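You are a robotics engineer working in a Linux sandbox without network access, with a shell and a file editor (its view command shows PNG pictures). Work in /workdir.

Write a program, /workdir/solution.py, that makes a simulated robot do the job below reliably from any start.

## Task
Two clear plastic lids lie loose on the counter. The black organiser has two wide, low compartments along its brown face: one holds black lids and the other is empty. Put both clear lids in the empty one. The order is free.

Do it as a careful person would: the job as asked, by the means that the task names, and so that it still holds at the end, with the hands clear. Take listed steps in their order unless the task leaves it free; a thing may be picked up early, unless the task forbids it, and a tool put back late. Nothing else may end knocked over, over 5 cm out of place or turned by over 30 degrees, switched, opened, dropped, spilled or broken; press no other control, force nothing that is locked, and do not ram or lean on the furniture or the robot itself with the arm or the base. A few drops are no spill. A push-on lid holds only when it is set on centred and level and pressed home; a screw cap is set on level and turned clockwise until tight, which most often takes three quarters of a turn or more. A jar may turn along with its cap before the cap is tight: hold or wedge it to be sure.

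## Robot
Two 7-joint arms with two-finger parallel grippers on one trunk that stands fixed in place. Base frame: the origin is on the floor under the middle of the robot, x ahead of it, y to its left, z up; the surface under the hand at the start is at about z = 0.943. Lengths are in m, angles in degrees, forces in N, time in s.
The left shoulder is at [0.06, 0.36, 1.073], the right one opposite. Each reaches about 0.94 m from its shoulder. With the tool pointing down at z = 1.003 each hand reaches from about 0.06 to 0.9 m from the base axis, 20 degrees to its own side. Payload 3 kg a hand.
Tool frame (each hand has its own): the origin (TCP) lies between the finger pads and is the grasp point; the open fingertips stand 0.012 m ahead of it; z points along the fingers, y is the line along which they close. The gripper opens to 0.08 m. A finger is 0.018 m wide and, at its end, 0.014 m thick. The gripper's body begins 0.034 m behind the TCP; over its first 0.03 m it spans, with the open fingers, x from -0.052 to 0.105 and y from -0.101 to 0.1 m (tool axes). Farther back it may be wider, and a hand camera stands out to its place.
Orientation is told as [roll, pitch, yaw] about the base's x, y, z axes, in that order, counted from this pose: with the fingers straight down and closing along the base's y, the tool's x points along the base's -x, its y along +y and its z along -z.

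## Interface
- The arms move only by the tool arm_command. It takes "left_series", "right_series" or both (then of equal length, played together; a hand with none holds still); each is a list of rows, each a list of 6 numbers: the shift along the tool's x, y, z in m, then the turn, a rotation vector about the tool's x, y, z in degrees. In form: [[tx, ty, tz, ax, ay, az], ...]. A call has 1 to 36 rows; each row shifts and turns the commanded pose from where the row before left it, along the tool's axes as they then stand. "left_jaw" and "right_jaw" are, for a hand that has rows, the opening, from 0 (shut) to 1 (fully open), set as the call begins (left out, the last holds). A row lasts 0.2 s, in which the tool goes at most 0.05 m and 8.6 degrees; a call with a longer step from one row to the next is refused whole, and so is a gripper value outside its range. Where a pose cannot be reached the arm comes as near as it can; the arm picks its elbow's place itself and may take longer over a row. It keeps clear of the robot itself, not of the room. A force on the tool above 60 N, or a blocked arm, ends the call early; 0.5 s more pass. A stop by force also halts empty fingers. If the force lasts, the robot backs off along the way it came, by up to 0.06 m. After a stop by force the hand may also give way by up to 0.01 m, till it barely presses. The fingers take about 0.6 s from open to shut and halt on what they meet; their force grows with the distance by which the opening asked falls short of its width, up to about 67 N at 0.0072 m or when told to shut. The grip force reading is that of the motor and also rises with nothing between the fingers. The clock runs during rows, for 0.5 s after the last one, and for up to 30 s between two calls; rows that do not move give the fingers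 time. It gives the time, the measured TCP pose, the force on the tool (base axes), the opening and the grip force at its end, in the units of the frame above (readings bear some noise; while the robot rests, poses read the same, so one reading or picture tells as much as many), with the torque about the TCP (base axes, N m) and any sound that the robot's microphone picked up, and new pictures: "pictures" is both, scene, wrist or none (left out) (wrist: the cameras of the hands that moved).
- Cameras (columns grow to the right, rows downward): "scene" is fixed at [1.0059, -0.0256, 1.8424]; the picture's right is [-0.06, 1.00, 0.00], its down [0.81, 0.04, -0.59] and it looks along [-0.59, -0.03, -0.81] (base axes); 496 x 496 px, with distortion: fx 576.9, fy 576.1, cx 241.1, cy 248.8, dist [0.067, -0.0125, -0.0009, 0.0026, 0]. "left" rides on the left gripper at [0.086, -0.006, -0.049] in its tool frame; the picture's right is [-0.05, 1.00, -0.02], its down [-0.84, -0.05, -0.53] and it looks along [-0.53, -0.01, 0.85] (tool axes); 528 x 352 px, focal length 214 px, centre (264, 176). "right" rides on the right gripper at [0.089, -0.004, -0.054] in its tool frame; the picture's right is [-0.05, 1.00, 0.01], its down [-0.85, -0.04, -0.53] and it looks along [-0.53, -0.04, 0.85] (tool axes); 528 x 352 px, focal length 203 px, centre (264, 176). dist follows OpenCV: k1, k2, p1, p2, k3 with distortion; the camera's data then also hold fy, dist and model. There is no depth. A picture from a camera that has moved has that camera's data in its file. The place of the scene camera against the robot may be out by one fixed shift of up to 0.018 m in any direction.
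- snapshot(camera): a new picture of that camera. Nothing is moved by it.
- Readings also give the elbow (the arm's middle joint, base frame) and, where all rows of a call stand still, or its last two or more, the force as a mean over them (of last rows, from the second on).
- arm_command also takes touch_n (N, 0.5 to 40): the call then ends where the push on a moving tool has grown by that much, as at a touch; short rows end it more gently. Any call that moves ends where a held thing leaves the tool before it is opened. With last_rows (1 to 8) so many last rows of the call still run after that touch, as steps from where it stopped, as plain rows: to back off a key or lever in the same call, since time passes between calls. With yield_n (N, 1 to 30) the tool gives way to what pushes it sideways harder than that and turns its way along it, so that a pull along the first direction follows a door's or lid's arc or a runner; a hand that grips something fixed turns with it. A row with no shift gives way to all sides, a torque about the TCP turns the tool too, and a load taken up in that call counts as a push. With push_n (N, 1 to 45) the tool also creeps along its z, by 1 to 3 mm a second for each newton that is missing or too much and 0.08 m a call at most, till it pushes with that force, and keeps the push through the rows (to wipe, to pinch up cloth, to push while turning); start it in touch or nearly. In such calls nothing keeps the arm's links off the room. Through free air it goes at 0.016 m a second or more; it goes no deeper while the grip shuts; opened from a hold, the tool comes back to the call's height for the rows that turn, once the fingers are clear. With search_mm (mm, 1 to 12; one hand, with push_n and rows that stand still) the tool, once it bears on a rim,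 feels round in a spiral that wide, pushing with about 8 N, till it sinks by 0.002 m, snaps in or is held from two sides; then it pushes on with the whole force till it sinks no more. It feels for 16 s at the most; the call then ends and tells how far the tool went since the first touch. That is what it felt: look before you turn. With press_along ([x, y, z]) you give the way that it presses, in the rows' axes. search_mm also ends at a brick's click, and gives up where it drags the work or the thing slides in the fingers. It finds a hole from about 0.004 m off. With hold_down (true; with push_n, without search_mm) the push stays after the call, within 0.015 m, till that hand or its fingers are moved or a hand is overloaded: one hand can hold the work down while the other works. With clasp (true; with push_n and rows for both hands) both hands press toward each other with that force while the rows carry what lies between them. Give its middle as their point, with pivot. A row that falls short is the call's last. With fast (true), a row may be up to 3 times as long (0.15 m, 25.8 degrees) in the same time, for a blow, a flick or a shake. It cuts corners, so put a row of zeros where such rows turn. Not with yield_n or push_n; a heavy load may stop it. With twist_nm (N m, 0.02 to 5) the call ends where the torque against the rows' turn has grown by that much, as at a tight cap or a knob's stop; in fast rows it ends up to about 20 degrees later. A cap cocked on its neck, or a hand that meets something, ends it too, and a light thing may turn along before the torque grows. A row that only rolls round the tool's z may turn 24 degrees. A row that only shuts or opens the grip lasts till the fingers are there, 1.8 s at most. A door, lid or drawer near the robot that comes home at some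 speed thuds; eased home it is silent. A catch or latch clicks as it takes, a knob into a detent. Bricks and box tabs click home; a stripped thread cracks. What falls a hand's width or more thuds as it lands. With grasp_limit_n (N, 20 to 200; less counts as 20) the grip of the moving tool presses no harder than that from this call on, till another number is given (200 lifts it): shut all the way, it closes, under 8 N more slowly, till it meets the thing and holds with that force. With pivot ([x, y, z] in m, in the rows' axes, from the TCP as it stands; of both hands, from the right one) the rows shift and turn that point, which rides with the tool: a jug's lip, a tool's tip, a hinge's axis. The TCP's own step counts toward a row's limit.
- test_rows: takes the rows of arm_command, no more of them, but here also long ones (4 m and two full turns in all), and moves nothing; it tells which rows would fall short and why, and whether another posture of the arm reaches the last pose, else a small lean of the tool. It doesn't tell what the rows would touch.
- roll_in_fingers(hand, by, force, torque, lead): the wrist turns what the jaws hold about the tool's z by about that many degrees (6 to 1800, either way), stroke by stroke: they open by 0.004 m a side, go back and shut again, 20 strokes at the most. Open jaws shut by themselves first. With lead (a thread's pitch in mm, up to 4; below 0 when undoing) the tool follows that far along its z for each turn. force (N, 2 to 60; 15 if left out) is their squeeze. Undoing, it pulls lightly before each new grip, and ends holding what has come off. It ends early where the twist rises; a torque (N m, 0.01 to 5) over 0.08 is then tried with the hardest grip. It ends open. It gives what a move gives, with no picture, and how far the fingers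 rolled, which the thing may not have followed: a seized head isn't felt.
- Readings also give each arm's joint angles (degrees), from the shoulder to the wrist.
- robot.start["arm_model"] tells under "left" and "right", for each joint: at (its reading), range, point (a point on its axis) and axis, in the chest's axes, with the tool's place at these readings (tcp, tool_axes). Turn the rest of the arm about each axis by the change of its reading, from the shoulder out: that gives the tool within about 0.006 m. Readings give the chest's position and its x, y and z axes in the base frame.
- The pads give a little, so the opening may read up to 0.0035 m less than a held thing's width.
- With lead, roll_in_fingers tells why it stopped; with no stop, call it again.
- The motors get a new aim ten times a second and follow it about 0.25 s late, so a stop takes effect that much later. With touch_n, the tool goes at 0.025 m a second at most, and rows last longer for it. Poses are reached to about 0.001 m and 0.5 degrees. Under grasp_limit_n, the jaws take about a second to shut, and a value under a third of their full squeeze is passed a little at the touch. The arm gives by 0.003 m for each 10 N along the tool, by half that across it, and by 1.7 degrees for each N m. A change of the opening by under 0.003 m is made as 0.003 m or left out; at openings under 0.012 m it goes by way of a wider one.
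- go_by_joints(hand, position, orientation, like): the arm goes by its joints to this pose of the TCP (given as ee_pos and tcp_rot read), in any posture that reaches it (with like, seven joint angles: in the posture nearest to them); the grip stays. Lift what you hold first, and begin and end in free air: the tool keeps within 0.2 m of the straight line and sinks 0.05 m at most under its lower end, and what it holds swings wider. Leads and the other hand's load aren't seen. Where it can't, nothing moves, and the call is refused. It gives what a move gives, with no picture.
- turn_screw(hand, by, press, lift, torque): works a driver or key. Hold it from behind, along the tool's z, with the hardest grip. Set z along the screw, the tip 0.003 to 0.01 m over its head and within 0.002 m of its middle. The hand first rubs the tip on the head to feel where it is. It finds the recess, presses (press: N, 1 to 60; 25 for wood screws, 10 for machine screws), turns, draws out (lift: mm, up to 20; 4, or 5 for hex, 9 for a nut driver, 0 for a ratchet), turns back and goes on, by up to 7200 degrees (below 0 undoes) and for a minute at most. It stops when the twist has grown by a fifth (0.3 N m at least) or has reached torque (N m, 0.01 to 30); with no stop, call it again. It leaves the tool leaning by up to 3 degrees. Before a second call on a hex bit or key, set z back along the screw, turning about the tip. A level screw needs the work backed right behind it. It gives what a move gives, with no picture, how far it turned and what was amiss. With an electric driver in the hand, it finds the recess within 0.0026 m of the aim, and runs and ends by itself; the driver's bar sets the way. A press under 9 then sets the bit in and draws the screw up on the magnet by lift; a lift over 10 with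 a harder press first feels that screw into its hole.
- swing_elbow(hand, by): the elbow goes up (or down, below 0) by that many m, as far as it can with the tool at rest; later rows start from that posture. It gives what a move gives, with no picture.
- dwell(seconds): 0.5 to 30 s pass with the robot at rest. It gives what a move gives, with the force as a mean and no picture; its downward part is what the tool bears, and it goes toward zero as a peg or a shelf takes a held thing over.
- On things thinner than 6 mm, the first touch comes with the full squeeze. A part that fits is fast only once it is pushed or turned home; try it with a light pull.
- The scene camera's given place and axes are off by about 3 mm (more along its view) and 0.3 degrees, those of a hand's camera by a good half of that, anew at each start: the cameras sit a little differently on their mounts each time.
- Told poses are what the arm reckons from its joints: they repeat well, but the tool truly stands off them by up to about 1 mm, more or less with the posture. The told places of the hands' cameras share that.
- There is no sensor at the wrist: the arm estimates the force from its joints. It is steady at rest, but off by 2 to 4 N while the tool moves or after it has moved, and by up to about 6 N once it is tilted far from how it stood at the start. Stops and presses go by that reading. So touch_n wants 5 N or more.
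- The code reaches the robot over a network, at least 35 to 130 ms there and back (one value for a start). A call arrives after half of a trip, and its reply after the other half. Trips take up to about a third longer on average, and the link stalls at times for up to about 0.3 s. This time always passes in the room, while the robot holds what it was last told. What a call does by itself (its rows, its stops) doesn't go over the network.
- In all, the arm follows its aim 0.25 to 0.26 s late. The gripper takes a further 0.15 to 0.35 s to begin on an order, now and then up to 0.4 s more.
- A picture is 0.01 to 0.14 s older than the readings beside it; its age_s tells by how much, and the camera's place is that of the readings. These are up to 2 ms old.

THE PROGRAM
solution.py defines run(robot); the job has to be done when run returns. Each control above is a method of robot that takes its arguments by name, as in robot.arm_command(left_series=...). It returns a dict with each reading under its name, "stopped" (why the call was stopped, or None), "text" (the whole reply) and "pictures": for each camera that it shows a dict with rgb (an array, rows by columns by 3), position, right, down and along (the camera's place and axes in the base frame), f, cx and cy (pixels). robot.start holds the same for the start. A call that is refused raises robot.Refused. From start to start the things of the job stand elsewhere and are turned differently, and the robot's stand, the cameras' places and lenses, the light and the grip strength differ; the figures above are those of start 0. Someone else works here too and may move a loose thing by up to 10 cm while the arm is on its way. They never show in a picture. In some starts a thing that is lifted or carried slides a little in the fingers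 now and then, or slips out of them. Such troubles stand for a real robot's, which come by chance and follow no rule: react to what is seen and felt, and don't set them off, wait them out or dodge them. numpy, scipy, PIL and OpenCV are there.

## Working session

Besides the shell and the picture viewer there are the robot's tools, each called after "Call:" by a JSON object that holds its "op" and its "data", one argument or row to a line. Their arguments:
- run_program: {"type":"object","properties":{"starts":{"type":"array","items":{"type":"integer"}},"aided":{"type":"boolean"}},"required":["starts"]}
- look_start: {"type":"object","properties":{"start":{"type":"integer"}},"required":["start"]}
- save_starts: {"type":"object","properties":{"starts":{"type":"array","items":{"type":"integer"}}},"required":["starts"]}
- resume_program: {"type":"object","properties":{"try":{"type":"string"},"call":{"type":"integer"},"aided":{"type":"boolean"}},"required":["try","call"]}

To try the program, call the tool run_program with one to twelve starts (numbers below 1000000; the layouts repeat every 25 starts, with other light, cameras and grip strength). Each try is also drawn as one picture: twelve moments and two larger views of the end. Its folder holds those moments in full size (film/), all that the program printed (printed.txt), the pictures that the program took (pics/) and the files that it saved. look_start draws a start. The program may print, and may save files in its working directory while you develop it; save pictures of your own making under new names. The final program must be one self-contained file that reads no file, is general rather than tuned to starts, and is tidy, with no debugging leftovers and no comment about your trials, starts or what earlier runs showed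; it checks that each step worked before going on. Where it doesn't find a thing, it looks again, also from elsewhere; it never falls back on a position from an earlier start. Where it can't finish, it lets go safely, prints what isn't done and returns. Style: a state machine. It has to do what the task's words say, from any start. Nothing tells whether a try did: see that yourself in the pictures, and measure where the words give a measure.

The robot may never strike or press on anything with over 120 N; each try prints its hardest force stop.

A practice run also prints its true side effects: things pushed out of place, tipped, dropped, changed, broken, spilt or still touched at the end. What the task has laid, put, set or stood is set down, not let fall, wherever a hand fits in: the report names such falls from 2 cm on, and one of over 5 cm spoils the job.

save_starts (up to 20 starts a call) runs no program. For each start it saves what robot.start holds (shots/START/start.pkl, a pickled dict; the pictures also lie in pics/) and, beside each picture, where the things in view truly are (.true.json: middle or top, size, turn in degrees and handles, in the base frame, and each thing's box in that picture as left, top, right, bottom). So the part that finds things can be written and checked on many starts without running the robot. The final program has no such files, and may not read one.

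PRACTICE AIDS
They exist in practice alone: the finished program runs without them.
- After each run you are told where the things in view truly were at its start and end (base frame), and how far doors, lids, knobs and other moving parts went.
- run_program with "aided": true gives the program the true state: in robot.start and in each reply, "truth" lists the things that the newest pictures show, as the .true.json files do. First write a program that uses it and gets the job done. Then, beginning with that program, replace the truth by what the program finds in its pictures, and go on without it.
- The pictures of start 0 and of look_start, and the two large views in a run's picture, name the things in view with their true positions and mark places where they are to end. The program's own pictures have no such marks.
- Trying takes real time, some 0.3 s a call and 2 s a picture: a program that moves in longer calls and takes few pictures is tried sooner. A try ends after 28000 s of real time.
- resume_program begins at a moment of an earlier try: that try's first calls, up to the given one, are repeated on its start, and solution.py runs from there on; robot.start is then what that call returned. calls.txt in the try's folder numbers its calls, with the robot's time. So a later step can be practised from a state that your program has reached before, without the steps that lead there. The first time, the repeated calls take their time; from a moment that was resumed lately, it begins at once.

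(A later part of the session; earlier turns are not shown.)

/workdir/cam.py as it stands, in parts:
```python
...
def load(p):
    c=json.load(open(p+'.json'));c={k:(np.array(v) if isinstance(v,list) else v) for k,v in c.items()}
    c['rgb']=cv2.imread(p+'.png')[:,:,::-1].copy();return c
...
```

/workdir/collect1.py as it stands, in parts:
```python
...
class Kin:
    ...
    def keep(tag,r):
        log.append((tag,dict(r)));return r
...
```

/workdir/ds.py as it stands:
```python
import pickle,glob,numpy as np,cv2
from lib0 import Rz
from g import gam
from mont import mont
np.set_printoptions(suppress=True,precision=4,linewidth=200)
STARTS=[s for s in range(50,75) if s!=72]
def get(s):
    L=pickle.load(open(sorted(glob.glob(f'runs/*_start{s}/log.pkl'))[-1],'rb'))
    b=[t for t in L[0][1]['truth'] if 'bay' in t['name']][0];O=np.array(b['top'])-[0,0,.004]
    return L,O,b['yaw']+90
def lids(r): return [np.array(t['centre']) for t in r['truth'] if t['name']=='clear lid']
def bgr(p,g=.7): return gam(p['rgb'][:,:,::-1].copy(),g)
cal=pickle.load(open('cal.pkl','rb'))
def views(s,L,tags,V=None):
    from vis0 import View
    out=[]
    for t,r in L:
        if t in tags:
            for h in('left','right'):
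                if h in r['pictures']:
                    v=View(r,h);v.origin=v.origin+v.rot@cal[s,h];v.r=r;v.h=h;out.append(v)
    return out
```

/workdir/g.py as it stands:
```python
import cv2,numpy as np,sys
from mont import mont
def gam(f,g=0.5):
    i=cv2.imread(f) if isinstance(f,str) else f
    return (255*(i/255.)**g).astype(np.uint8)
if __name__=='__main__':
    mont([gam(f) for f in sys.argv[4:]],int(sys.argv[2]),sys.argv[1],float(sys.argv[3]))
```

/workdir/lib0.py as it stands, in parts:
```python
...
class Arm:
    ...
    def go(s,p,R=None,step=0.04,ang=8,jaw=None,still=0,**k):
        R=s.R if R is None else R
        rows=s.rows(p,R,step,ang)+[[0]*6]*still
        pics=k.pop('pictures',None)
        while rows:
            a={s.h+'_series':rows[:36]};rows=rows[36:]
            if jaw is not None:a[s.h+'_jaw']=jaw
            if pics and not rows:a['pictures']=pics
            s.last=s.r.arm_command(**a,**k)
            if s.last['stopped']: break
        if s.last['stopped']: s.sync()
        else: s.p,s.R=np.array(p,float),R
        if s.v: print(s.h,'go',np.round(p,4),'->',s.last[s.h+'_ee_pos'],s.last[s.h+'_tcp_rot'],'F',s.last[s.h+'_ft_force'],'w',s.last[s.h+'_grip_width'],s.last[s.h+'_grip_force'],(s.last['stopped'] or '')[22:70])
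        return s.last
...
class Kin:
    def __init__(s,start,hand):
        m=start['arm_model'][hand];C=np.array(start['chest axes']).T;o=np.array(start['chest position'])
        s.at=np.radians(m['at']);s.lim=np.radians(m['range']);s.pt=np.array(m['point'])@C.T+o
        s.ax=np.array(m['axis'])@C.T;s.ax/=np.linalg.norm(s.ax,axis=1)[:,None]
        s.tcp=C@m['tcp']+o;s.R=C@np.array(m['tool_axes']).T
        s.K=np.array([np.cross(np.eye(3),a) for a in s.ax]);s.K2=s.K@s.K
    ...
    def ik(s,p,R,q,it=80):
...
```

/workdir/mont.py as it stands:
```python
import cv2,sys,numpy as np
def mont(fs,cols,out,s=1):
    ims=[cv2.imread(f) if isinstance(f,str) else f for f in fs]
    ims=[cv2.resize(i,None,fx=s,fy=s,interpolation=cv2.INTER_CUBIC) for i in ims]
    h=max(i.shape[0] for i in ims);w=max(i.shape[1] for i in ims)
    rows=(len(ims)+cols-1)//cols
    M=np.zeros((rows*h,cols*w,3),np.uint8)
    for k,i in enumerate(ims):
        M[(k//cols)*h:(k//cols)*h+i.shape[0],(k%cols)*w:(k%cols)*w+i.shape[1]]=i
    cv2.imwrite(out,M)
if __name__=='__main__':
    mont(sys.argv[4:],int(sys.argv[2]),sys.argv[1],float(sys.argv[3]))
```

```bash
cd /workdir && cat > t3.py <<'E'
from ds import *
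L,O,yaw=get(74)
for t,r in L[-3:]: print(t,r['right_ee_pos'],r['right_tcp_rot'],r['stopped'],[k for k in r if k not in L[0][1]]);print(r['text'][:330].replace('\n',' | '))
for t,r in L:
    if t in('edge',): print([k for k in r if k not in L[0][1]],r['text'][:300].replace('\n',' | '));break
L=pickle.load(open('runs/009_start25/log.pkl','rb'))
for t,r in L:
    if r.get('stopped') or 'sound' in r.get('text',''): print(t,r['stopped'],[(k,r[k]) for k in r if k not in L[0][1]])
E
python3 t3.py
```

```text
over [0.6342, 0.1205, 1.1488] [0.1, 0.2, -0.3] None ['right hand out of reach, approached as far as the arm can', "right joints allow a turn about the tool's z of"]
t: 68.0 | left_ee_pos: [0.3166, 0.3906, 1.2996] | left_tcp_rot: [0.1, -0.1, 1.4] | left_ft_force: [-0.6, -0.1, -0.5] | left_moment: [-0.06, 0.08, 0.02] | left_grip_width: 0.08 | left_grip_force: 0.2 | left_joint angles: [-33.8, -51.8, 13.2, 126.3, 10.6, 104.4, -21.5] | left_elbow: [-0.095, 0.234, 1.331] | right_ee_pos: [0.6342, 0.1205, 1.1488] | ri
low [0.6539, 0.1207, 1.0592] [0.4, 0.1, -9.2] None ['left_mean force', 'right_mean force', "right joints allow a turn about the tool's z of"]
t: 69.6 | left_ee_pos: [0.3164, 0.3905, 1.2996] | left_tcp_rot: [0.1, -0.1, 1.4] | left_ft_force: [1.2, -0.7, -1.5] | left_mean force: [1.0, -0.57, -0.78] | left_moment: [0.05, 0.22, 0.16] | left_grip_width: 0.08 | left_grip_force: 0.0 | left_joint angles: [-33.8, -51.8, 13.2, 126.3, 10.6, 104.4, -21.5] | left_elbow: [-0.095, 0.234, 1.331] | right_
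low [0.6539, 0.1207, 1.059] [0.4, 0.1, -9.2] None ['left_mean force', 'right_mean force', "right joints allow a turn about the tool's z of"]
t: 72.0 | left_ee_pos: [0.3165, 0.3905, 1.2996] | left_tcp_rot: [0.1, -0.1, 1.4] | left_ft_force: [1.3, -0.7, -1.6] | left_mean force: [1.28, -0.65, -1.56] | left_moment: [0.05, 0.23, 0.16] | left_grip_width: 0.08 | left_grip_force: 0.1 | left_joint angles: [-33.8, -51.8, 13.2, 126.3, 10.6, 104.4, -21.5] | left_elbow: [-0.0951, 0.234, 1.332] | righ
["left joints allow a turn about the tool's z of", 'stopped in row 21 (left hand)'] t: 20.3 | left_ee_pos: [0.3426, 0.0793, 0.9413] | left_tcp_rot: [0.2, 0.0, -0.1] | left_ft_force: [-1.3, -0.5, 0.4] | left_moment: [-0.09, 0.03, 0.27] | left_grip_width: 0.0 | left_grip_force: 38.9 | left_joint angles: [-3.3, -19.7, 50.8, 154.1, 23.2, 41.2, 27.9] | left_elbow: [0.0058, 0.293, 1.388] | right_ee_pos: [
```

```bash
cd /workdir && cat > main.py <<'E'
"""Puts the two clear lids into the empty front compartment of the black organiser.

A lid is wider than the gripper opens. So it is slid until it overhangs the counter's edge,
pinched there by its faces, stood in the compartment against the front wall, and eased flat
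with a fingertip through the notch in that wall. Lengths are in m and angles in degrees.
"""
import heapq
import itertools
from collections import namedtuple
from functools import cached_property

import cv2
import numpy as np
from scipy.spatial.transform import Rotation

SIDE = {"left": 1, "right": -1}
UP = np.array([0.0, 0.0, 1.0])
DOWN = np.diag([-1.0, 1.0, -1.0])       # tool axes with the fingers straight down
FULL_OPENING = 0.08
FINGERTIP = 0.012                       # ahead of the TCP
FINGER_HALF_WIDTH = 0.009
LONGEST_STRETCH = 0.712                 # shoulder to wrist
TOUCH_N = 8
ROUGH_COUNTER_Z = 0.943                 # only the middle of the search for the real height

LID_COUNT = 2
LID_RADIUS = 0.0485
LID_HEIGHT = 0.019
LID_RINGS = ((0.0485, 0.001), (0.0439, 0.0065), (0.0394, 0.012), (0.0315, 0.019), (0.0112, 0.0185))
LID_SEEN = 0.2                          # least ring score that counts as a lid
EDGE_INSET = 0.010                      # of an overhanging lid's centre
PINCH_RADIUS = 0.027                    # from the TCP to the centre of a held lid
PINCH_HEIGHT = 0.017                    # of the TCP over the rim of a held lid
HELD_WIDTH = (0.0015, 0.0065)

FACE_HALF_WIDTH = 0.134
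FACE_HEIGHT = 0.056
NOTCH_HEIGHT = 0.0385
BAY_OFFSET = 0.067                      # from the middle of the face to that of a compartment
WALL = 0.004
STEEP, SHALLOW = 51, 38                 # slope of a lid stood on the floor, or on another lid


# ---------------------------------------------------------------- geometry

def turn(axis, angle):
    return Rotation.from_euler(axis, angle, degrees=True).as_matrix()


def unit(vectors):
    return vectors / (np.linalg.norm(vectors, axis=-1, keepdims=True) + 1e-12)


def apart(a, b):
    """Distance as seen from above."""
    return np.linalg.norm((a - b)[..., :2], axis=-1)


def grid(*axes):
    return np.stack(np.meshgrid(*axes, indexing="ij"), -1).reshape(-1, len(axes)).astype(float)


def search(score, start, spans, steps, rounds=3):
    """Maximises score(rows of parameters) on ever finer grids; gives the best row and its score."""
    best, spans, steps = (np.array(a, float) for a in (start, spans, steps))
    for _ in range(rounds):
        counts = np.round(spans / steps)
        rows = best + grid(*[np.arange(-n, n + 1) * step for n, step in zip(counts, steps)])
        scores = np.concatenate([score(rows[i:i + 1000]) for i in range(0, len(rows), 1000)])
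        best, spans, steps = rows[scores.argmax()], np.minimum(spans, steps), steps / 2
    return best, float(scores.max())


def peaks(scores, points, count, spacing):
    """The best (score, point) pairs of a map that keep a spacing from each other."""
    scores, found = scores.copy(), []
    for _ in range(count):
        at = np.unravel_index(scores.argmax(), scores.shape)
        found.append((float(scores[at]), points[at]))
        scores[apart(points, points[at]) < spacing] = -1
    return found


def outline(segments, count=6):
    """Points, tangents and outward normals along (start, end, outward) segments."""
    start, end, outward = (np.array(part, float) for part in zip(*segments))
    return (np.linspace(start, end, count, axis=1).reshape(-1, 3),
            np.repeat(unit(end - start), count, 0), np.repeat(outward, count, 0))


class Frame:
    """A level frame on the counter: u away from the robot, v to its left, h up."""

    def __init__(self, origin, yaw):
        self.origin, self.yaw, self.axes = np.array(origin, float), yaw, turn("z", yaw)
        self.ahead = self.axes[:, 0]

    def world(self, local):
        return self.origin + np.asarray(local) @ self.axes.T

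    def local(self, world):
        return (world - self.origin) @ self.axes


def tool_pose(reply, hand):
    return np.array(reply[hand + "_ee_pos"], float), turn("xyz", reply[hand + "_tcp_rot"]) @ DOWN


def pinch_axes(hand, yaw, slope):
    """Tool axes that close on a lid's faces, with the camera on the hand's own side."""
    side = SIDE[hand]
    return turn("z", yaw) @ turn("y", slope) @ np.array([[0, 0, 1.0], [side, 0, 0], [0, side, 0]])


def stretch(hand, position, axes):
    """The distance from shoulder to wrist that a tool pose asks for."""
    reach = position - 0.207 * axes[:, 2] - [0.06, 0.36 * SIDE[hand], 1.073]
    along = reach @ axes[:, 2]
    return np.hypot(along, np.sqrt(max(reach @ reach - along ** 2, 0)) - 0.088)


# ---------------------------------------------------------------- pictures

def slopes(image, floor):
    """The gradient, scaled so that strong and weak edges count alike."""
    gx, gy = cv2.Sobel(image, -1, 1, 0) / 8, cv2.Sobel(image, -1, 0, 1) / 8
    return np.dstack([gx, gy]) / (cv2.dilate(np.hypot(gx, gy), np.ones((7, 7))) + floor)[..., None]


def sample(image, pixels):
    return cv2.remap(image, pixels, None, cv2.INTER_LINEAR)


class View:
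    """A picture of a hand's camera; shift corrects the camera's place, in tool axes."""

    def __init__(self, reply, hand, shift):
        picture = reply["pictures"][hand]
        self.tcp, self.tool = tool_pose(reply, hand)
        self.origin = picture["position"] + self.tool @ shift
        self.axes = np.array([picture["right"], picture["down"], picture["along"]])
        self.focal, self.centre = picture["f"], np.array([picture["cx"], picture["cy"]]) - 0.5
        self.rgb = cv2.GaussianBlur(np.asarray(picture["rgb"], np.float32), (0, 0), 1.0)
        self.half_opening = reply[hand + "_grip_width"] / 2

    def project(self, points):
        local = (points - self.origin) @ self.axes.T
        pixels = self.focal * local[..., :2] / np.maximum(local[..., 2:], 0.005) + self.centre
        return pixels.astype(np.float32)

    @cached_property
    def clear(self):
        """1 where the fingers do not hide the room."""
        mask = np.ones(self.rgb.shape[:2], np.float32)
        profile = ((-0.002, 0.012), (0.017, 0.012), (-0.002, -0.04), (0.033, -0.04))
        for side in (1, -1):
            corners = np.array([[x, side * (self.half_opening + y), z]
                                for x in (-0.012, 0.012) for y, z in profile])
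            pixels = self.project(self.tcp + corners @ self.tool.T)
            cv2.fillConvexPoly(mask, cv2.convexHull(pixels.astype(np.int32)), 0)
        return mask

    @cached_property
    def tones(self):
        """Colours relative to the counter's."""
        colours = self.rgb[:220:3, ::3].reshape(-1, 3)
        light = colours.sum(1)
        return self.rgb / (np.median(colours[light >= 0.5 * np.percentile(light, 90)], 0) + 1)

    @cached_property
    def brown(self):
        red, blue = self.tones[..., 0], self.tones[..., 2]
        return np.clip((red - blue) / (red + 0.25) / 0.3, 0, 1) * self.clear

    @cached_property
    def black(self):
        return np.clip((0.5 - self.tones.max(2)) / 0.25, 0, 1) * self.clear

    @cached_property
    def off_brown(self):
        return slopes(self.tones[..., 2] - self.tones[..., 0], 0.015) * self.clear[..., None]

    @cached_property
    def off_dark(self):
        return slopes(self.rgb.mean(2), 1.5)

    @cached_property
    def ridges(self):
        """Thin bright lines: strength (0 to 1) times cos and sin of twice their normal's angle."""
        grey = self.rgb @ np.float32([0.2, 0.3, 0.5])
        cos = cv2.Sobel(grey, -1, 0, 2, ksize=1) - cv2.Sobel(grey, -1, 2, 0, ksize=1)
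        sin = -cv2.Sobel(grey, -1, 1, 1) / 2
        size = np.hypot(cos, sin)
        return np.dstack([cos, sin]) / np.hypot(size, 3 * np.median(size) + 0.01)[..., None]

    @cached_property
    def texture(self):
        return cv2.GaussianBlur((self.ridges ** 2).sum(2), (0, 0), 1.5)

    def line_score(self, points, tangents):
        """How well each row of model points follows bright lines."""
        pixels = self.project(points)
        tx, ty = np.moveaxis(unit(self.project(points + 0.001 * tangents) - pixels), -1, 0)
        ridge, seen = sample(self.ridges, pixels), sample(self.clear, pixels)
        match = ridge[..., 0] * (ty * ty - tx * tx) - 2 * ridge[..., 1] * tx * ty
        return (match * seen).mean(1) / np.maximum(seen.mean(1), 0.65)

    def edge_score(self, gradient, points, tangents, outward):
        """How well the gradient points outward at each model point."""
        pixels = self.project(points)
        normal = unit(self.project(points + 0.001 * tangents) - pixels)[..., ::-1] * [1, -1]
        normal *= np.sign(((self.project(points + 0.001 * outward) - pixels) * normal).sum(-1))[..., None]
        return (cv2.remap(gradient, pixels, None, cv2.INTER_CUBIC) * normal).sum(-1)


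def agreed(views, layer, points):
    """The least value of a layer over the views that show each point; glare drops out of it."""
    values = []
    for view in views:
        pixels = view.project(points)
        seen = sample(view.clear, pixels) > 0.99
        values.append(np.where(seen, sample(getattr(view, layer), pixels), np.nan))
    return np.nan_to_num(np.fmin.reduce(values))


def camera_shift(views):
    """The error in a camera's told place, from where the open finger pads appear."""
    segments = []
    for side in (1, -1):
        inner, middle, outer = (side * (views[0].half_opening + y) for y in (0.0025, 0.007, 0.0088))
        segments += [([0.0088, outer, -0.005], [0.0088, outer, 0.006], [0, side, 0]),
                     ([0.0088, inner, 0.0076], [0.0088, middle, 0.0076], [0, 0, 1]),
                     ([-0.0088, inner, -0.0067], [-0.0088, middle, -0.0067], [-1, 0, 0])]
    points, tangents, outward = outline(segments)

    def score(shifts):
        fits = [view.edge_score(view.off_dark, view.tcp + (points - shifts[:, None]) @ view.tool.T,
                                tangents @ view.tool.T, outward @ view.tool.T).mean(1) for view in views]
        return np.mean(fits, 0) - 1000 * (shifts ** 2).sum(1)

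    shift, fit = search(score, [0, 0, 0], [0.007] * 3, [0.0007] * 3)
    return shift if fit > 0.4 else np.zeros(3)


# ---------------------------------------------------------------- finding things

def face_outline():
    half, top = FACE_HALF_WIDTH, FACE_HEIGHT
    segments = [([0, -0.025, top], [0, 0.025, top], UP)]
    for side in (1, -1):
        notch = side * BAY_OFFSET
        segments += [([0, side * 0.005, 0], [0, side * 0.06, 0], -UP),
                     ([0, side * 0.07, 0], [0, side * 0.128, 0], -UP),
                     ([0, side * half, 0.005], [0, side * half, 0.05], [0, side, 0]),
                     ([0, side * 0.105, top], [0, side * 0.13, top], UP),
                     ([0, notch - 0.024, NOTCH_HEIGHT], [0, notch + 0.024, NOTCH_HEIGHT], UP)]
        segments += [([0, notch + k * 0.029, 0.042], [0, notch + k * 0.032, 0.053], [0, -k, 0]) for k in (1, -1)]
    return outline(segments, 5)


def yawed(points, poses):
    """Model points turned by each (x, y, z, yaw) row."""
    return points @ turn("z", poses[:, 3:]).transpose(0, 2, 1)


def refit_organiser(views, guess, height_span=0.0):
    """The frame at the foot of the brown face, near a guess; None if the face is not there."""
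    points, tangents, outward = face_outline()

    def score(poses):
        model = yawed(points, poses) + poses[:, None, :3], yawed(tangents, poses), yawed(outward, poses)
        return np.mean([view.edge_score(view.off_brown, *model).mean(1) for view in views], 0)

    span = 0.012 + height_span / 2
    pose, fit = search(score, [*guess.origin, guess.yaw], [span, span, height_span, 6], [0.003, 0.004, 0.003, 1.5], 4)
    return Frame(pose[:3], pose[3]) if fit > 0.35 else None


def find_organiser(views, height, height_span=0.0):
    """Searches the counter for a brown face with black behind it and neither around it."""
    across = np.linspace(-0.12, 0.12, 7)
    parts = (grid([0], across, [0.012, 0.03]), grid([0.04, 0.09], across, [0.05]),
             np.vstack([grid([-0.025], across, [0]), grid([0], [-0.16, 0.16], [0, 0.02, 0.04])]))

    def score(poses):
        face, inside, around = (yawed(part, poses) + poses[:, None, :3] for part in parts)
        return np.mean([sample(view.brown, view.project(face)).mean(1)
                        * sample(view.black, view.project(inside)).mean(1)
                        * (1 - sample(np.maximum(view.brown, view.black), view.project(around)).mean(1))
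                        for view in views], 0)

    pose, _ = search(score, [0.72, 0, height, 0], [0.3, 0.4, 0, 48], [0.015, 0.02, 1, 8])
    return refit_organiser(views, Frame(pose[:3], pose[3]), height_span)


def find_empty_side(views, organiser):
    """1 if the left compartment is the empty one, -1 if the right one is, None if unclear."""
    detail = {1: [], -1: []}
    for view, side in itertools.product(views, detail):
        column = grid(np.linspace(0.035, 0.095, 9), side * np.linspace(0.045, 0.095, 9), [0.06, 0.08, 0.1])
        pixels, grey = view.project(organiser.world(column)[None]), view.tones.mean(2)
        contrast = sample(abs(grey - cv2.GaussianBlur(grey, (0, 0), 2.5)), pixels)
        detail[side].extend(contrast[sample(view.clear, pixels) > 0.99])
    if not (detail[1] and detail[-1]):
        return None
    ratio = np.log((np.median(detail[-1]) + 1e-4) / (np.median(detail[1]) + 1e-4))
    return int(np.sign(ratio)) if abs(ratio) > 0.25 else None


def find_edge(views, height):
    """The counter's edge: the farthest long line that runs across in front of the robot."""
    places, yaws, ys = np.arange(0.16, 0.52, 0.002), np.arange(-16, 16.1, 0.5), np.linspace(-0.35, 0.35, 60)
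    lines = grid(places, yaws)
    points = np.stack(np.broadcast_arrays(lines[:, :1] - np.tan(np.radians(lines[:, 1:])) * ys, ys, height), -1)
    contrast = 0
    for view in views:
        near, far = view.project(points - [0.003, 0, 0]), view.project(points + [0.003, 0, 0])
        seen = sample(view.clear, near) * sample(view.clear, far) > 0.99
        tones = np.log(view.tones + 0.1)
        contrast += np.median(abs(sample(tones, near) - sample(tones, far)).mean(2) * seen, 1) / len(views)
    contrast = contrast.reshape(len(places), -1)
    best = contrast.max(1)
    for i in reversed(range(len(places))):
        if best[i] > 0.11 and best[i] == best[max(i - 3, 0):i + 4].max():
            return Frame([places[i], 0, height], yaws[contrast[i].argmax()])
    return None


def disc_scores(texture, cell):
    """High where a lid-sized disc is full of lines and its surroundings are plain."""
    steps = np.arange(-round(0.066 / cell), round(0.066 / cell) + 1) * cell
    radius, sector = np.hypot(steps[:, None], steps), np.arctan2(steps[:, None], steps) * 4 // np.pi % 8

    def means(band):
        masks = [band & (sector == i) for i in range(8)]
        return np.sort([cv2.filter2D(texture, -1, m / m.sum(), borderType=cv2.BORDER_CONSTANT) for m in masks], 0)

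    inside, outside = means((radius > 0.01) & (radius < LID_RADIUS)), means((radius > 0.055) & (radius < 0.066))
    return (inside[0] + inside.mean(0)) / 2 - outside[:6].mean(0)


def ring_model(count=48):
    """Points and tangents of the bright rings of a lid, about the middle of its rim."""
    angles = np.arange(count) * 2 * np.pi / count
    cos, sin = np.cos(angles), np.sin(angles)
    return (np.vstack([np.c_[r * cos, r * sin, np.full(count, h)] for r, h in LID_RINGS]),
            np.tile(np.c_[-sin, cos, np.zeros(count)], (len(LID_RINGS), 1)))


def fit_lid(view, guess, span, rise=0.003):
    """The place of a level lid near a guess, and its score."""
    points, tangents = ring_model()
    return search(lambda places: view.line_score(places[:, None] + points, tangents),
                  guess, [span, span, rise], [0.001, 0.001, 0.003])


def find_lids_near(view, guess, span):
    """The lids that a close view shows around a guess, nearest first."""
    steps = np.arange(-span, span, 0.003)
    points = (guess + grid(steps, steps, [0])).reshape(len(steps), -1, 3)
    scores = disc_scores(agreed([view], "texture", points + 0.008 * UP), 0.003)
    lids = []
    for start in [guess] + [point for score, point in peaks(scores, points, 5, 0.02) if score > 0.1]:
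        if all(apart(start, lid) > 0.07 for lid in lids):
            place, fit = fit_lid(view, start, 0.016)
            if fit > LID_SEEN:
                lids.append(np.append(place[:2], guess[2]))
    return sorted(lids, key=lambda lid: apart(lid, guess))


class CounterMap:
    """What the survey shows on the counter: likely lids, best first, and other clutter."""

    CELL = 0.003
    CORNER = np.array([-0.06, -0.75])

    def __init__(self, views, edge, organiser):
        self.edge = edge
        local = grid(np.arange(260), np.arange(500), [0]).reshape(260, 500, 3) * self.CELL + [*self.CORNER, 0]
        self.points = edge.world(local)
        texture = agreed(views, "texture", self.points + 0.008 * UP)
        coloured = cv2.blur(agreed(views, "brown", self.points), (25, 25))
        self.open_counter = (local[..., 0] > 0) & (organiser_gap(organiser, self.points) > 0.035)
        scores = np.where(self.open_counter & (abs(self.points[..., 1]) < 0.55) & (self.points[..., 0] < 0.95),
                          disc_scores(texture, self.CELL) - coloured, -1)
        self.ranked = peaks(scores, self.points, 6, 0.08)
        self.candidates = [point for score, point in self.ranked if score > 0.14]
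        self.marks = cv2.GaussianBlur(texture - np.percentile(texture, 35, axis=0), (0, 0), 3) > 0.1
        self.distance = None

    def note_lids(self, lids):
        """Takes every mark that is not one of these lids for clutter."""
        clutter = self.marks & self.open_counter & (self.edge.local(self.points)[..., 0] > 0.035)
        for lid in lids:
            clutter &= apart(self.points, lid) > 0.07
        clutter = cv2.morphologyEx(clutter.astype(np.uint8), cv2.MORPH_OPEN, np.ones((5, 5)))
        self.distance = cv2.distanceTransform(1 - clutter, cv2.DIST_L2, 3) * self.CELL

    def clutter_gap(self, points):
        cells = ((self.edge.local(points)[..., :2] - self.CORNER) / self.CELL).astype(int)
        cells = np.clip(cells, 0, np.array(self.distance.shape) - 1)
        return self.distance[cells[..., 0], cells[..., 1]]


# ---------------------------------------------------------------- keeping clear, planning slides

def organiser_gap(organiser, points):
    """Level distance from the organiser's square footprint."""
    offset = abs(organiser.local(points)[..., :2] - [FACE_HALF_WIDTH, 0]) - FACE_HALF_WIDTH
    return np.linalg.norm(np.maximum(offset, 0), axis=-1)


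def headroom(organiser, empty_side, points, margin):
    """Least height of the points over the organiser and its contents, all widened by a margin."""
    u, v, h = np.moveaxis(organiser.local(points), -1, 0)
    top = np.where(u + margin > 0.15, 0.22, FACE_HEIGHT + 0.57 * np.maximum(u + margin, 0))
    on_stack = np.hypot(u - 0.06, v + 0.076 * empty_side) < 0.05 + margin
    top = np.where(on_stack, np.maximum(top, 0.106), top)
    return np.where(organiser_gap(organiser, points) < margin, h - top, 1).min()


def fingertips(opening):
    return grid([-FINGER_HALF_WIDTH, 0, FINGER_HALF_WIDTH],
                [side * (opening / 2 + y) for side in (1, -1) for y in (0, 0.007, 0.014)], [FINGERTIP])


HAND_BODY = np.vstack([
    grid([-0.02, 0.02], np.linspace(-0.101, 0.101, 13), [-0.034]),
    grid([-0.033, 0.033], np.linspace(-0.101, 0.101, 9), [-0.066]),
    grid([-0.053], np.linspace(-0.04, 0.04, 5), [-0.042]),
    grid([0.07, 0.11], [-0.028, 0, 0.028], [-0.045]),
    grid([-0.05, 0, 0.05], [-0.05, 0, 0.05], [-0.11])])

# Ways to stand behind a lid. The first cradles it between both fingers and steers it exactly;
# the others are for short moves out of tight or distant places.
Stance = namedtuple("Stance", "opening twist lean longest cost")
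CRADLE = Stance(0.044, 0, 0, 0.5, 0.0)
STANCES = (CRADLE, Stance(0.044, 0, 18, 0.1, 0.3), Stance(0.072, 0, 20, 0.06, 0.6),
           Stance(0.072, 180, -33, 0.1, 2.5),
           *(Stance(0.0, twist, lean, 0.035, 0.9) for twist in (90, -90, 45, -45) for lean in (0, 18)))


class Slide:
    """One straight push of a lid from start to end."""

    def __init__(self, stance, start, end):
        self.stance, self.start, self.end = stance, start, end
        self.way, self.length = unit(end - start), apart(end, start)
        self.heading = np.degrees(np.arctan2(-self.way[1], -self.way[0]))
        self.axes = turn("z", self.heading + stance.twist) @ turn("y", -stance.lean) @ DOWN
        self.tips = fingertips(stance.opening) @ self.axes.T
        along, across = self.tips @ self.way, self.tips @ np.cross(UP, self.way)
        meets = abs(across) < LID_RADIUS
        lead = (along[meets] + np.sqrt(LID_RADIUS ** 2 - across[meets] ** 2)).max() - 0.0006
        self.offset = (0.003 - self.tips[:, 2].min()) * UP - lead * self.way
        self.first, self.last = start + self.offset - 0.008 * self.way, end + self.offset

    def within_reach(self, hand):
        return all(stretch(hand, place, self.axes) < LONGEST_STRETCH - 0.004
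                   for place in (self.first, self.first + 0.08 * UP, self.last))


class SlidePlanner:
    """Best-first search for slides that bring a lid to one of the pinching places."""

    def __init__(self, counter, organiser, empty_side, goals, barred):
        self.counter, self.edge, self.organiser, self.empty_side = counter, counter.edge, organiser, empty_side
        self.goals, self.barred = goals, barred

    def cost(self, slide, others):
        """What a slide costs, or None if it would touch something."""
        yaw = abs(slide.heading + (slide.stance.twist if abs(slide.stance.twist) < 180 else 0))
        if yaw > 106 or not any(slide.within_reach(hand) for hand in SIDE):
            return None
        if any(slide.stance == b.stance and apart(slide.start, b.start) < 0.01 and slide.way @ b.way > 0.99
               for b in self.barred):
            return None
        shares = np.linspace(0, 1, int(slide.length / 0.02) + 2)[:, None]
        track = slide.start + shares * (slide.end - slide.start)
        tcps = (slide.first + shares * (slide.last - slide.first))[:, None]
        tips, body = tcps + slide.tips, tcps + HAND_BODY @ slide.axes.T
        for gaps in [organiser_gap(self.organiser, track)] + [apart(track, o) - LID_RADIUS for o in others]:
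            if gaps.min() < min(gaps[0] - 0.0005, LID_RADIUS + 0.015):
                return None
        if any(apart(tips, other).min() < LID_RADIUS + 0.006 for other in others):
            return None
        hand = np.concatenate([tips, body], 1)
        if headroom(self.organiser, self.empty_side, hand, 0.004) < 0.002:
            return None
        tight = headroom(self.organiser, self.empty_side, hand, 0.011) < 0.004
        crowding = max(0.05 - self.counter.clutter_gap(hand).min(), 0)
        return 1 + slide.length + slide.stance.cost + 1.5 * tight + 60 * crowding + 0.6 * (yaw / 90) ** 4

    def moves(self, place):
        """(slide, extra cost, whether it arrives) for the slides worth trying from a place."""
        for goal, extra in self.goals:
            if 0.002 < apart(place, goal) < 0.2:
                yield Slide(CRADLE, place, goal), extra, True
        inset = self.edge.local(place)[0]
        ends = [goal + 0.125 * self.edge.ahead for goal, _ in self.goals]
        ends += [place - length * turn("z", self.edge.yaw + heading)[:, 0]
                 for heading in range(-150, 151, 15) for length in (0.03, 0.055, 0.095, 0.18)]
        for end in ends:
            if self.edge.local(end)[0] > min(inset - 0.001, 0.12):
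                for stance in STANCES:
                    if 0.02 < apart(place, end) < stance.longest:
                        yield Slide(stance, place, end), 0, False

    def first_slide(self, lids):
        """The first slide of the cheapest way for any of the lids, or None."""
        order, visited = itertools.count(), set()
        queue = [(0, next(order), 0, i, lid, None, False) for i, lid in enumerate(lids)]
        while queue and len(visited) < 60:
            _, _, spent, i, place, first, arrived = heapq.heappop(queue)
            if arrived:
                return first
            cell = (i, *np.round(place[:2] / 0.025))
            if cell in visited:
                continue
            visited.add(cell)
            for slide, extra, arrives in self.moves(place):
                cost = self.cost(slide, lids[:i] + lids[i + 1:])
                if cost is not None:
                    total = spent + cost + extra
                    left = min(apart(slide.end, goal) for goal, _ in self.goals)
                    estimate = 0 if arrives else 1.2 + 2 * left + (left >= 0.2)
                    heapq.heappush(queue, (total + estimate, next(order), total, i, slide.end, first or slide, arrives))
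        return next((entry[5] for entry in sorted(queue) if entry[6]), None)


# ---------------------------------------------------------------- moving

class Interrupted(Exception):
    """A move was stopped or fell short."""


class Arm:
    """Moves one hand through poses of the base frame and keeps track of its commanded pose."""

    def __init__(self, robot, hand):
        self.robot, self.hand, self.side = robot, hand, SIDE[hand]
        self.reply, self.shift, self.parked = robot.start, np.zeros(3), False
        self.position, self.axes = tool_pose(robot.start, hand)

    @property
    def width(self):
        return self.reply[self.hand + "_grip_width"]

    def view(self):
        return View(self.reply, self.hand, self.shift)

    def rows(self, poses, step=0.04):
        rows, position, axes = [], self.position, self.axes
        for next_position, next_axes in poses:
            spin = Rotation.from_matrix(axes.T @ next_axes).as_rotvec(degrees=True)
            count = int(max(np.linalg.norm(next_position - position) / step, np.linalg.norm(spin) / 7)) + 1
            for i in range(count):
                now = axes @ Rotation.from_rotvec(spin * i / count, degrees=True).as_matrix()
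                rows.append((np.append(now.T @ (next_position - position), spin) / count).tolist())
            position, axes = next_position, next_axes
        return rows

    def arrive(self, reply, position, axes):
        """Notes where a move ended; True if that is where it was meant to."""
        self.reply, self.parked = reply, False
        self.position, self.axes = tool_pose(reply, self.hand)
        spin = Rotation.from_matrix(self.axes.T @ axes).as_rotvec()
        if reply["stopped"] or np.linalg.norm(position - self.position) > 0.005 or np.linalg.norm(spin) > 0.05:
            return False
        self.position += 0.6 * (position - self.position)
        self.axes = self.axes @ Rotation.from_rotvec(0.6 * spin).as_matrix()
        return True

    def attempt(self, poses, step=0.04, opening=None, rest=0, look=False, **options):
        """Goes through (position, axes) poses; True if it got to the last one."""
        rows = self.rows(poses, step) + [[0.0] * 6] * max(rest, look)
        if opening is not None:
            options[self.hand + "_jaw"] = opening / FULL_OPENING
        for i in range(0, len(rows), 36):
            if look and i + 36 >= len(rows):
                options["pictures"] = "wrist"
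            reply = self.robot.arm_command(**{self.hand + "_series": rows[i:i + 36]}, **options)
            if reply["stopped"]:
                break
        return self.arrive(reply, *poses[-1])

    def follow(self, poses, **options):
        if not self.attempt(poses, **options):
            raise Interrupted(self.reply["stopped"] or f"the {self.hand} hand fell short")

    def move(self, position, axes=None, **options):
        self.follow([(position, self.axes if axes is None else axes)], **options)

    def grip(self, opening, rest=4, **options):
        self.move(self.position, opening=opening, rest=rest, **options)

    def feel(self, position):
        """Moves gently toward a position; True if it touched something on the way."""
        self.attempt([(position, self.axes)], step=0.004, touch_n=TOUCH_N)
        return bool(self.reply["stopped"])

    def can_follow(self, poses):
        rows = []
        for (position, axes), (next_position, next_axes) in zip([(self.position, self.axes)] + poses, poses):
            spin = Rotation.from_matrix(axes.T @ next_axes).as_rotvec(degrees=True)
            rows.append(np.append(axes.T @ (next_position - position), spin).tolist())
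        return "fall short" not in self.robot.test_rows(**{self.hand + "_series": rows})["text"]

    def swing(self, position, axes, like):
        """Changes the arm's posture; like gives the joints as they would be for the left arm."""
        reply = self.robot.go_by_joints(
            hand=self.hand, position=position.tolist(),
            orientation=Rotation.from_matrix(axes @ DOWN).as_euler("xyz", degrees=True).tolist(),
            like=[angle if i % 2 else angle * self.side for i, angle in enumerate(like)])
        if not self.arrive(reply, position, axes) and reply["stopped"]:
            raise Interrupted(reply["stopped"])


#JOB
E
cat > t3.py <<'E'
from lib0 import *
import main as M
st=pickle.load(open('shots/0/start.pkl','rb'));np.set_printoptions(suppress=True,precision=3,linewidth=200)
for h,s in M.SIDE.items():
    K=Kin(st,h);like=np.radians([a if i%2 else a*s for i,a in enumerate([85,10,0,140,-95,88,60])])
    for ex,yaw in((.25,8),(.25,-8),(.39,8),(.39,-8)):
        row=[]
        for y in(-.06,-.03,0,.03,.07,.12,.16,.2,.25):
            F=M.Frame([ex,0,.94],yaw*s);m=[]
            for u,z in((-.04,.22),(-.07,.017),(-.015,.017)):
                q,e,_=K.ik(F.world([u,-s*y,z]),M.pinch_axes(h,yaw*s,0),like);m.append(-1 if e>.001 else np.degrees(np.minimum(q-K.lim[:,0],K.lim[:,1]-q).min()))
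            row.append(round(min(m)))
            if y==.07:q7=np.degrees(q).round()
        print(h,ex,yaw,row,q7)
E
python3 t3.py
```

```text
left 0.25 8 [17, 22, 27, 32, 39, 48, 56, 63, 56] [ 77.  20.  17. 135. -83. 100.  65.]
left 0.25 -8 [4, 10, 15, 20, 27, 36, 43, 51, 61] [ 75.  13.  20. 146. -94.  93.  68.]
left 0.39 8 [17, 22, 28, 33, 40, 49, 57, 63, 56] [ 73.  21.   2. 132. -97.  87.  63.]
left 0.39 -8 [7, 12, 16, 21, 27, 36, 43, 50, 60] [  72.   14.    3.  143. -113.   81.   69.]
right 0.25 8 [-1, -1, -1, -1, -1, -1, -1, -1, -1] [-34. -99.  86.  96. 164. -33. 119.]
right 0.25 -8 [-1, -1, -1, -1, -1, -1, -1, 18, -1] [-20. -99.  93. 110. 164. -33. 119.]
right 0.39 8 [-1, -1, -1, -1, -1, -1, -1, -1, -1] [-52. -99.  86.  91. 164. -33. 119.]
right 0.39 -8 [-1, -1, -1, -1, -1, -1, -1, -1, -1] [-38. -99.  92. 108. 164. -33. 119.]
```

```bash
cd /workdir && python3 - <<'E'
s=open('main.py').read()
s=s.replace('''            like=[angle if i % 2 else angle * self.side for i, angle in enumerate(like)])''','''            like=like)''').replace("""Changes the arm's posture; like gives the joints as they would be for the left arm.""","Changes the arm's posture to the one nearest to the given joint angles.")
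open('main.py','w').write(s)
E
sed -i 's/a if i%2 else a\*s/a/' t3.py && python3 t3.py | tail -4
cat > t4.py <<'E'
from ds import *
import main as M,time
R=[];ims=[];C=[];keep={}
for s in STARTS:
    L,O,yaw=get(s);t0=time.time()
    sh={h:M.camera_shift([M.View(r,h,np.zeros(3)) for t,r in L[:3]]) for h in M.SIDE}
    sh2={h:M.camera_shift([M.View(r,h,np.zeros(3)) for t,r in L if t in('start','far','near','over','low') and h in r['pictures']]) for h in M.SIDE}
    V=lambda *tags:[M.View(r,h,sh[h]) for t,r in L if t in tags for h in M.SIDE if h in r['pictures']]
    far,near=V('far'),V('near')
    org=M.find_organiser(far,.943,.024);side=M.find_empty_side(far,org);edge=M.find_edge(near,org.origin[2]);cm=M.CounterMap(far+near,edge,org);tr=lids(L[1][1])+lids(L[2][1])
    ok=[min(M.apart(p,t) for t in tr)<.02 for _,p in cm.ranked]
    R.append([s,max(np.linalg.norm(sh[h]-sh2[h]) for h in sh)*1e3,(org.origin[2]-O[2])*1e3,side,sum(ok[:2]),cm.ranked[1][0],cm.ranked[2][0],time.time()-t0])
    cm.note_lids(cm.candidates[:2]);keep[s]=(cm,org)
    i=np.dstack([M.agreed(far+near,'texture',cm.points)*255]*3).astype(np.uint8);i[cm.distance==0,2]=255;ims.append(i[::-1,::-1].copy())
    for t,r in L:
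        if t in('over','low'):
            h=list(r['pictures'])[0];v=M.View(r,h,sh[h]);c=min(lids(r),key=lambda c:np.linalg.norm(c-v.tcp));c[2]=O[2]+.0005
            f=M.find_lids_near(v,c+[.05,.05,0],.2);C.append([len(f),min([M.apart(x,c) for x in f]+[1]),max([min(M.apart(x,l) for l in lids(r)+tr) for x in f]+[0]),M.fit_lid(v,c,.01)[1],max(M.fit_lid(v,c+d,.016)[1] for d in([.02,0,0],[-.02,0,0],[0,.02,0],[0,-.02,0]))])
np.set_printoptions(linewidth=250);print(np.array(R).T.round(2));print(np.percentile(C,[0,2,10,50,90,98,100],0).T.round(3));mont(ims,4,'v/a.jpg',.75);pickle.dump(keep,open('maps.pkl','wb'))
E
python3 t4.py
```

```text
right 0.25 8 [17, 22, 27, 32, 39, 48, 56, 63, 56] [ 77.  20.  17. 135. -83. 100.  65.]
right 0.25 -8 [4, 10, 15, 20, 27, 36, 43, 51, 61] [ 75.  13.  20. 146. -94.  93.  68.]
right 0.39 8 [17, 22, 28, 33, 40, 49, 57, 63, 56] [ 73.  21.   2. 132. -97.  87.  63.]
right 0.39 -8 [7, 11, 16, 21, 27, 36, 43, 50, 60] [  72.   14.    3.  143. -113.   81.   69.]
[[50.   51.   52.   53.   54.   55.   56.   57.   58.   59.   60.   61.   62.   63.   64.   65.   66.   67.   68.   69.   70.   71.   73.   74.  ]
 [ 0.3   0.49  0.25  0.3   0.25  0.    0.25  0.25  0.25  0.25  0.25  0.3   0.17  0.52  0.25  0.18  0.25  0.25  0.18  0.39  0.18  0.25  0.25  0.18]
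 [ 1.5   1.38  1.62  1.62 -0.5   1.25  3.    2.25  0.    3.87  2.25  3.87  1.87  0.75  1.88  3.38  0.25  2.62  2.75  2.62  1.88  2.5  -1.12 -1.75]
 [ 1.    1.    1.    1.    1.    1.    1.    1.    1.    1.    1.    1.    1.    1.    1.    1.    1.    1.    1.    1.    1.    1.    1.    1.  ]
 [ 2.    2.    2.    2.    2.    2.    2.    2.    2.    1.    2.    2.    2.    2.    2.    2.    2.    2.    2.    2.    2.    1.    2.    2.  ]
 [ 0.41  0.41  0.54  0.43  0.53  0.49  0.42  0.46  0.62  0.22  0.32  0.44  0.4   0.35  0.42  0.42  0.6   0.56  0.47  0.39  0.62  0.45  0.34  0.29]
 [ 0.16  0.15  0.29  0.18  0.23  0.26  0.31  0.25  0.35  0.22  0.18  0.25  0.25  0.26  0.24  0.33  0.43  0.2   0.36  0.26  0.2   0.38  0.19  0.18]
 [ 3.1   3.16  3.15  2.94  3.16  2.74  2.76  2.65  2.81  2.88  2.88  2.96  2.66  3.03  2.42  2.29  2.35  2.43  2.35  2.37  2.37  2.45  2.65  2.67]]
[[0.    1.    1.    1.    2.    2.    2.   ]
 [0.    0.    0.001 0.001 0.002 0.003 1.   ]
 [0.    0.    0.001 0.001 0.002 0.004 0.006]
 [0.183 0.241 0.374 0.549 0.672 0.693 0.734]
 [0.107 0.11  0.12  0.156 0.457 0.539 0.667]]
```

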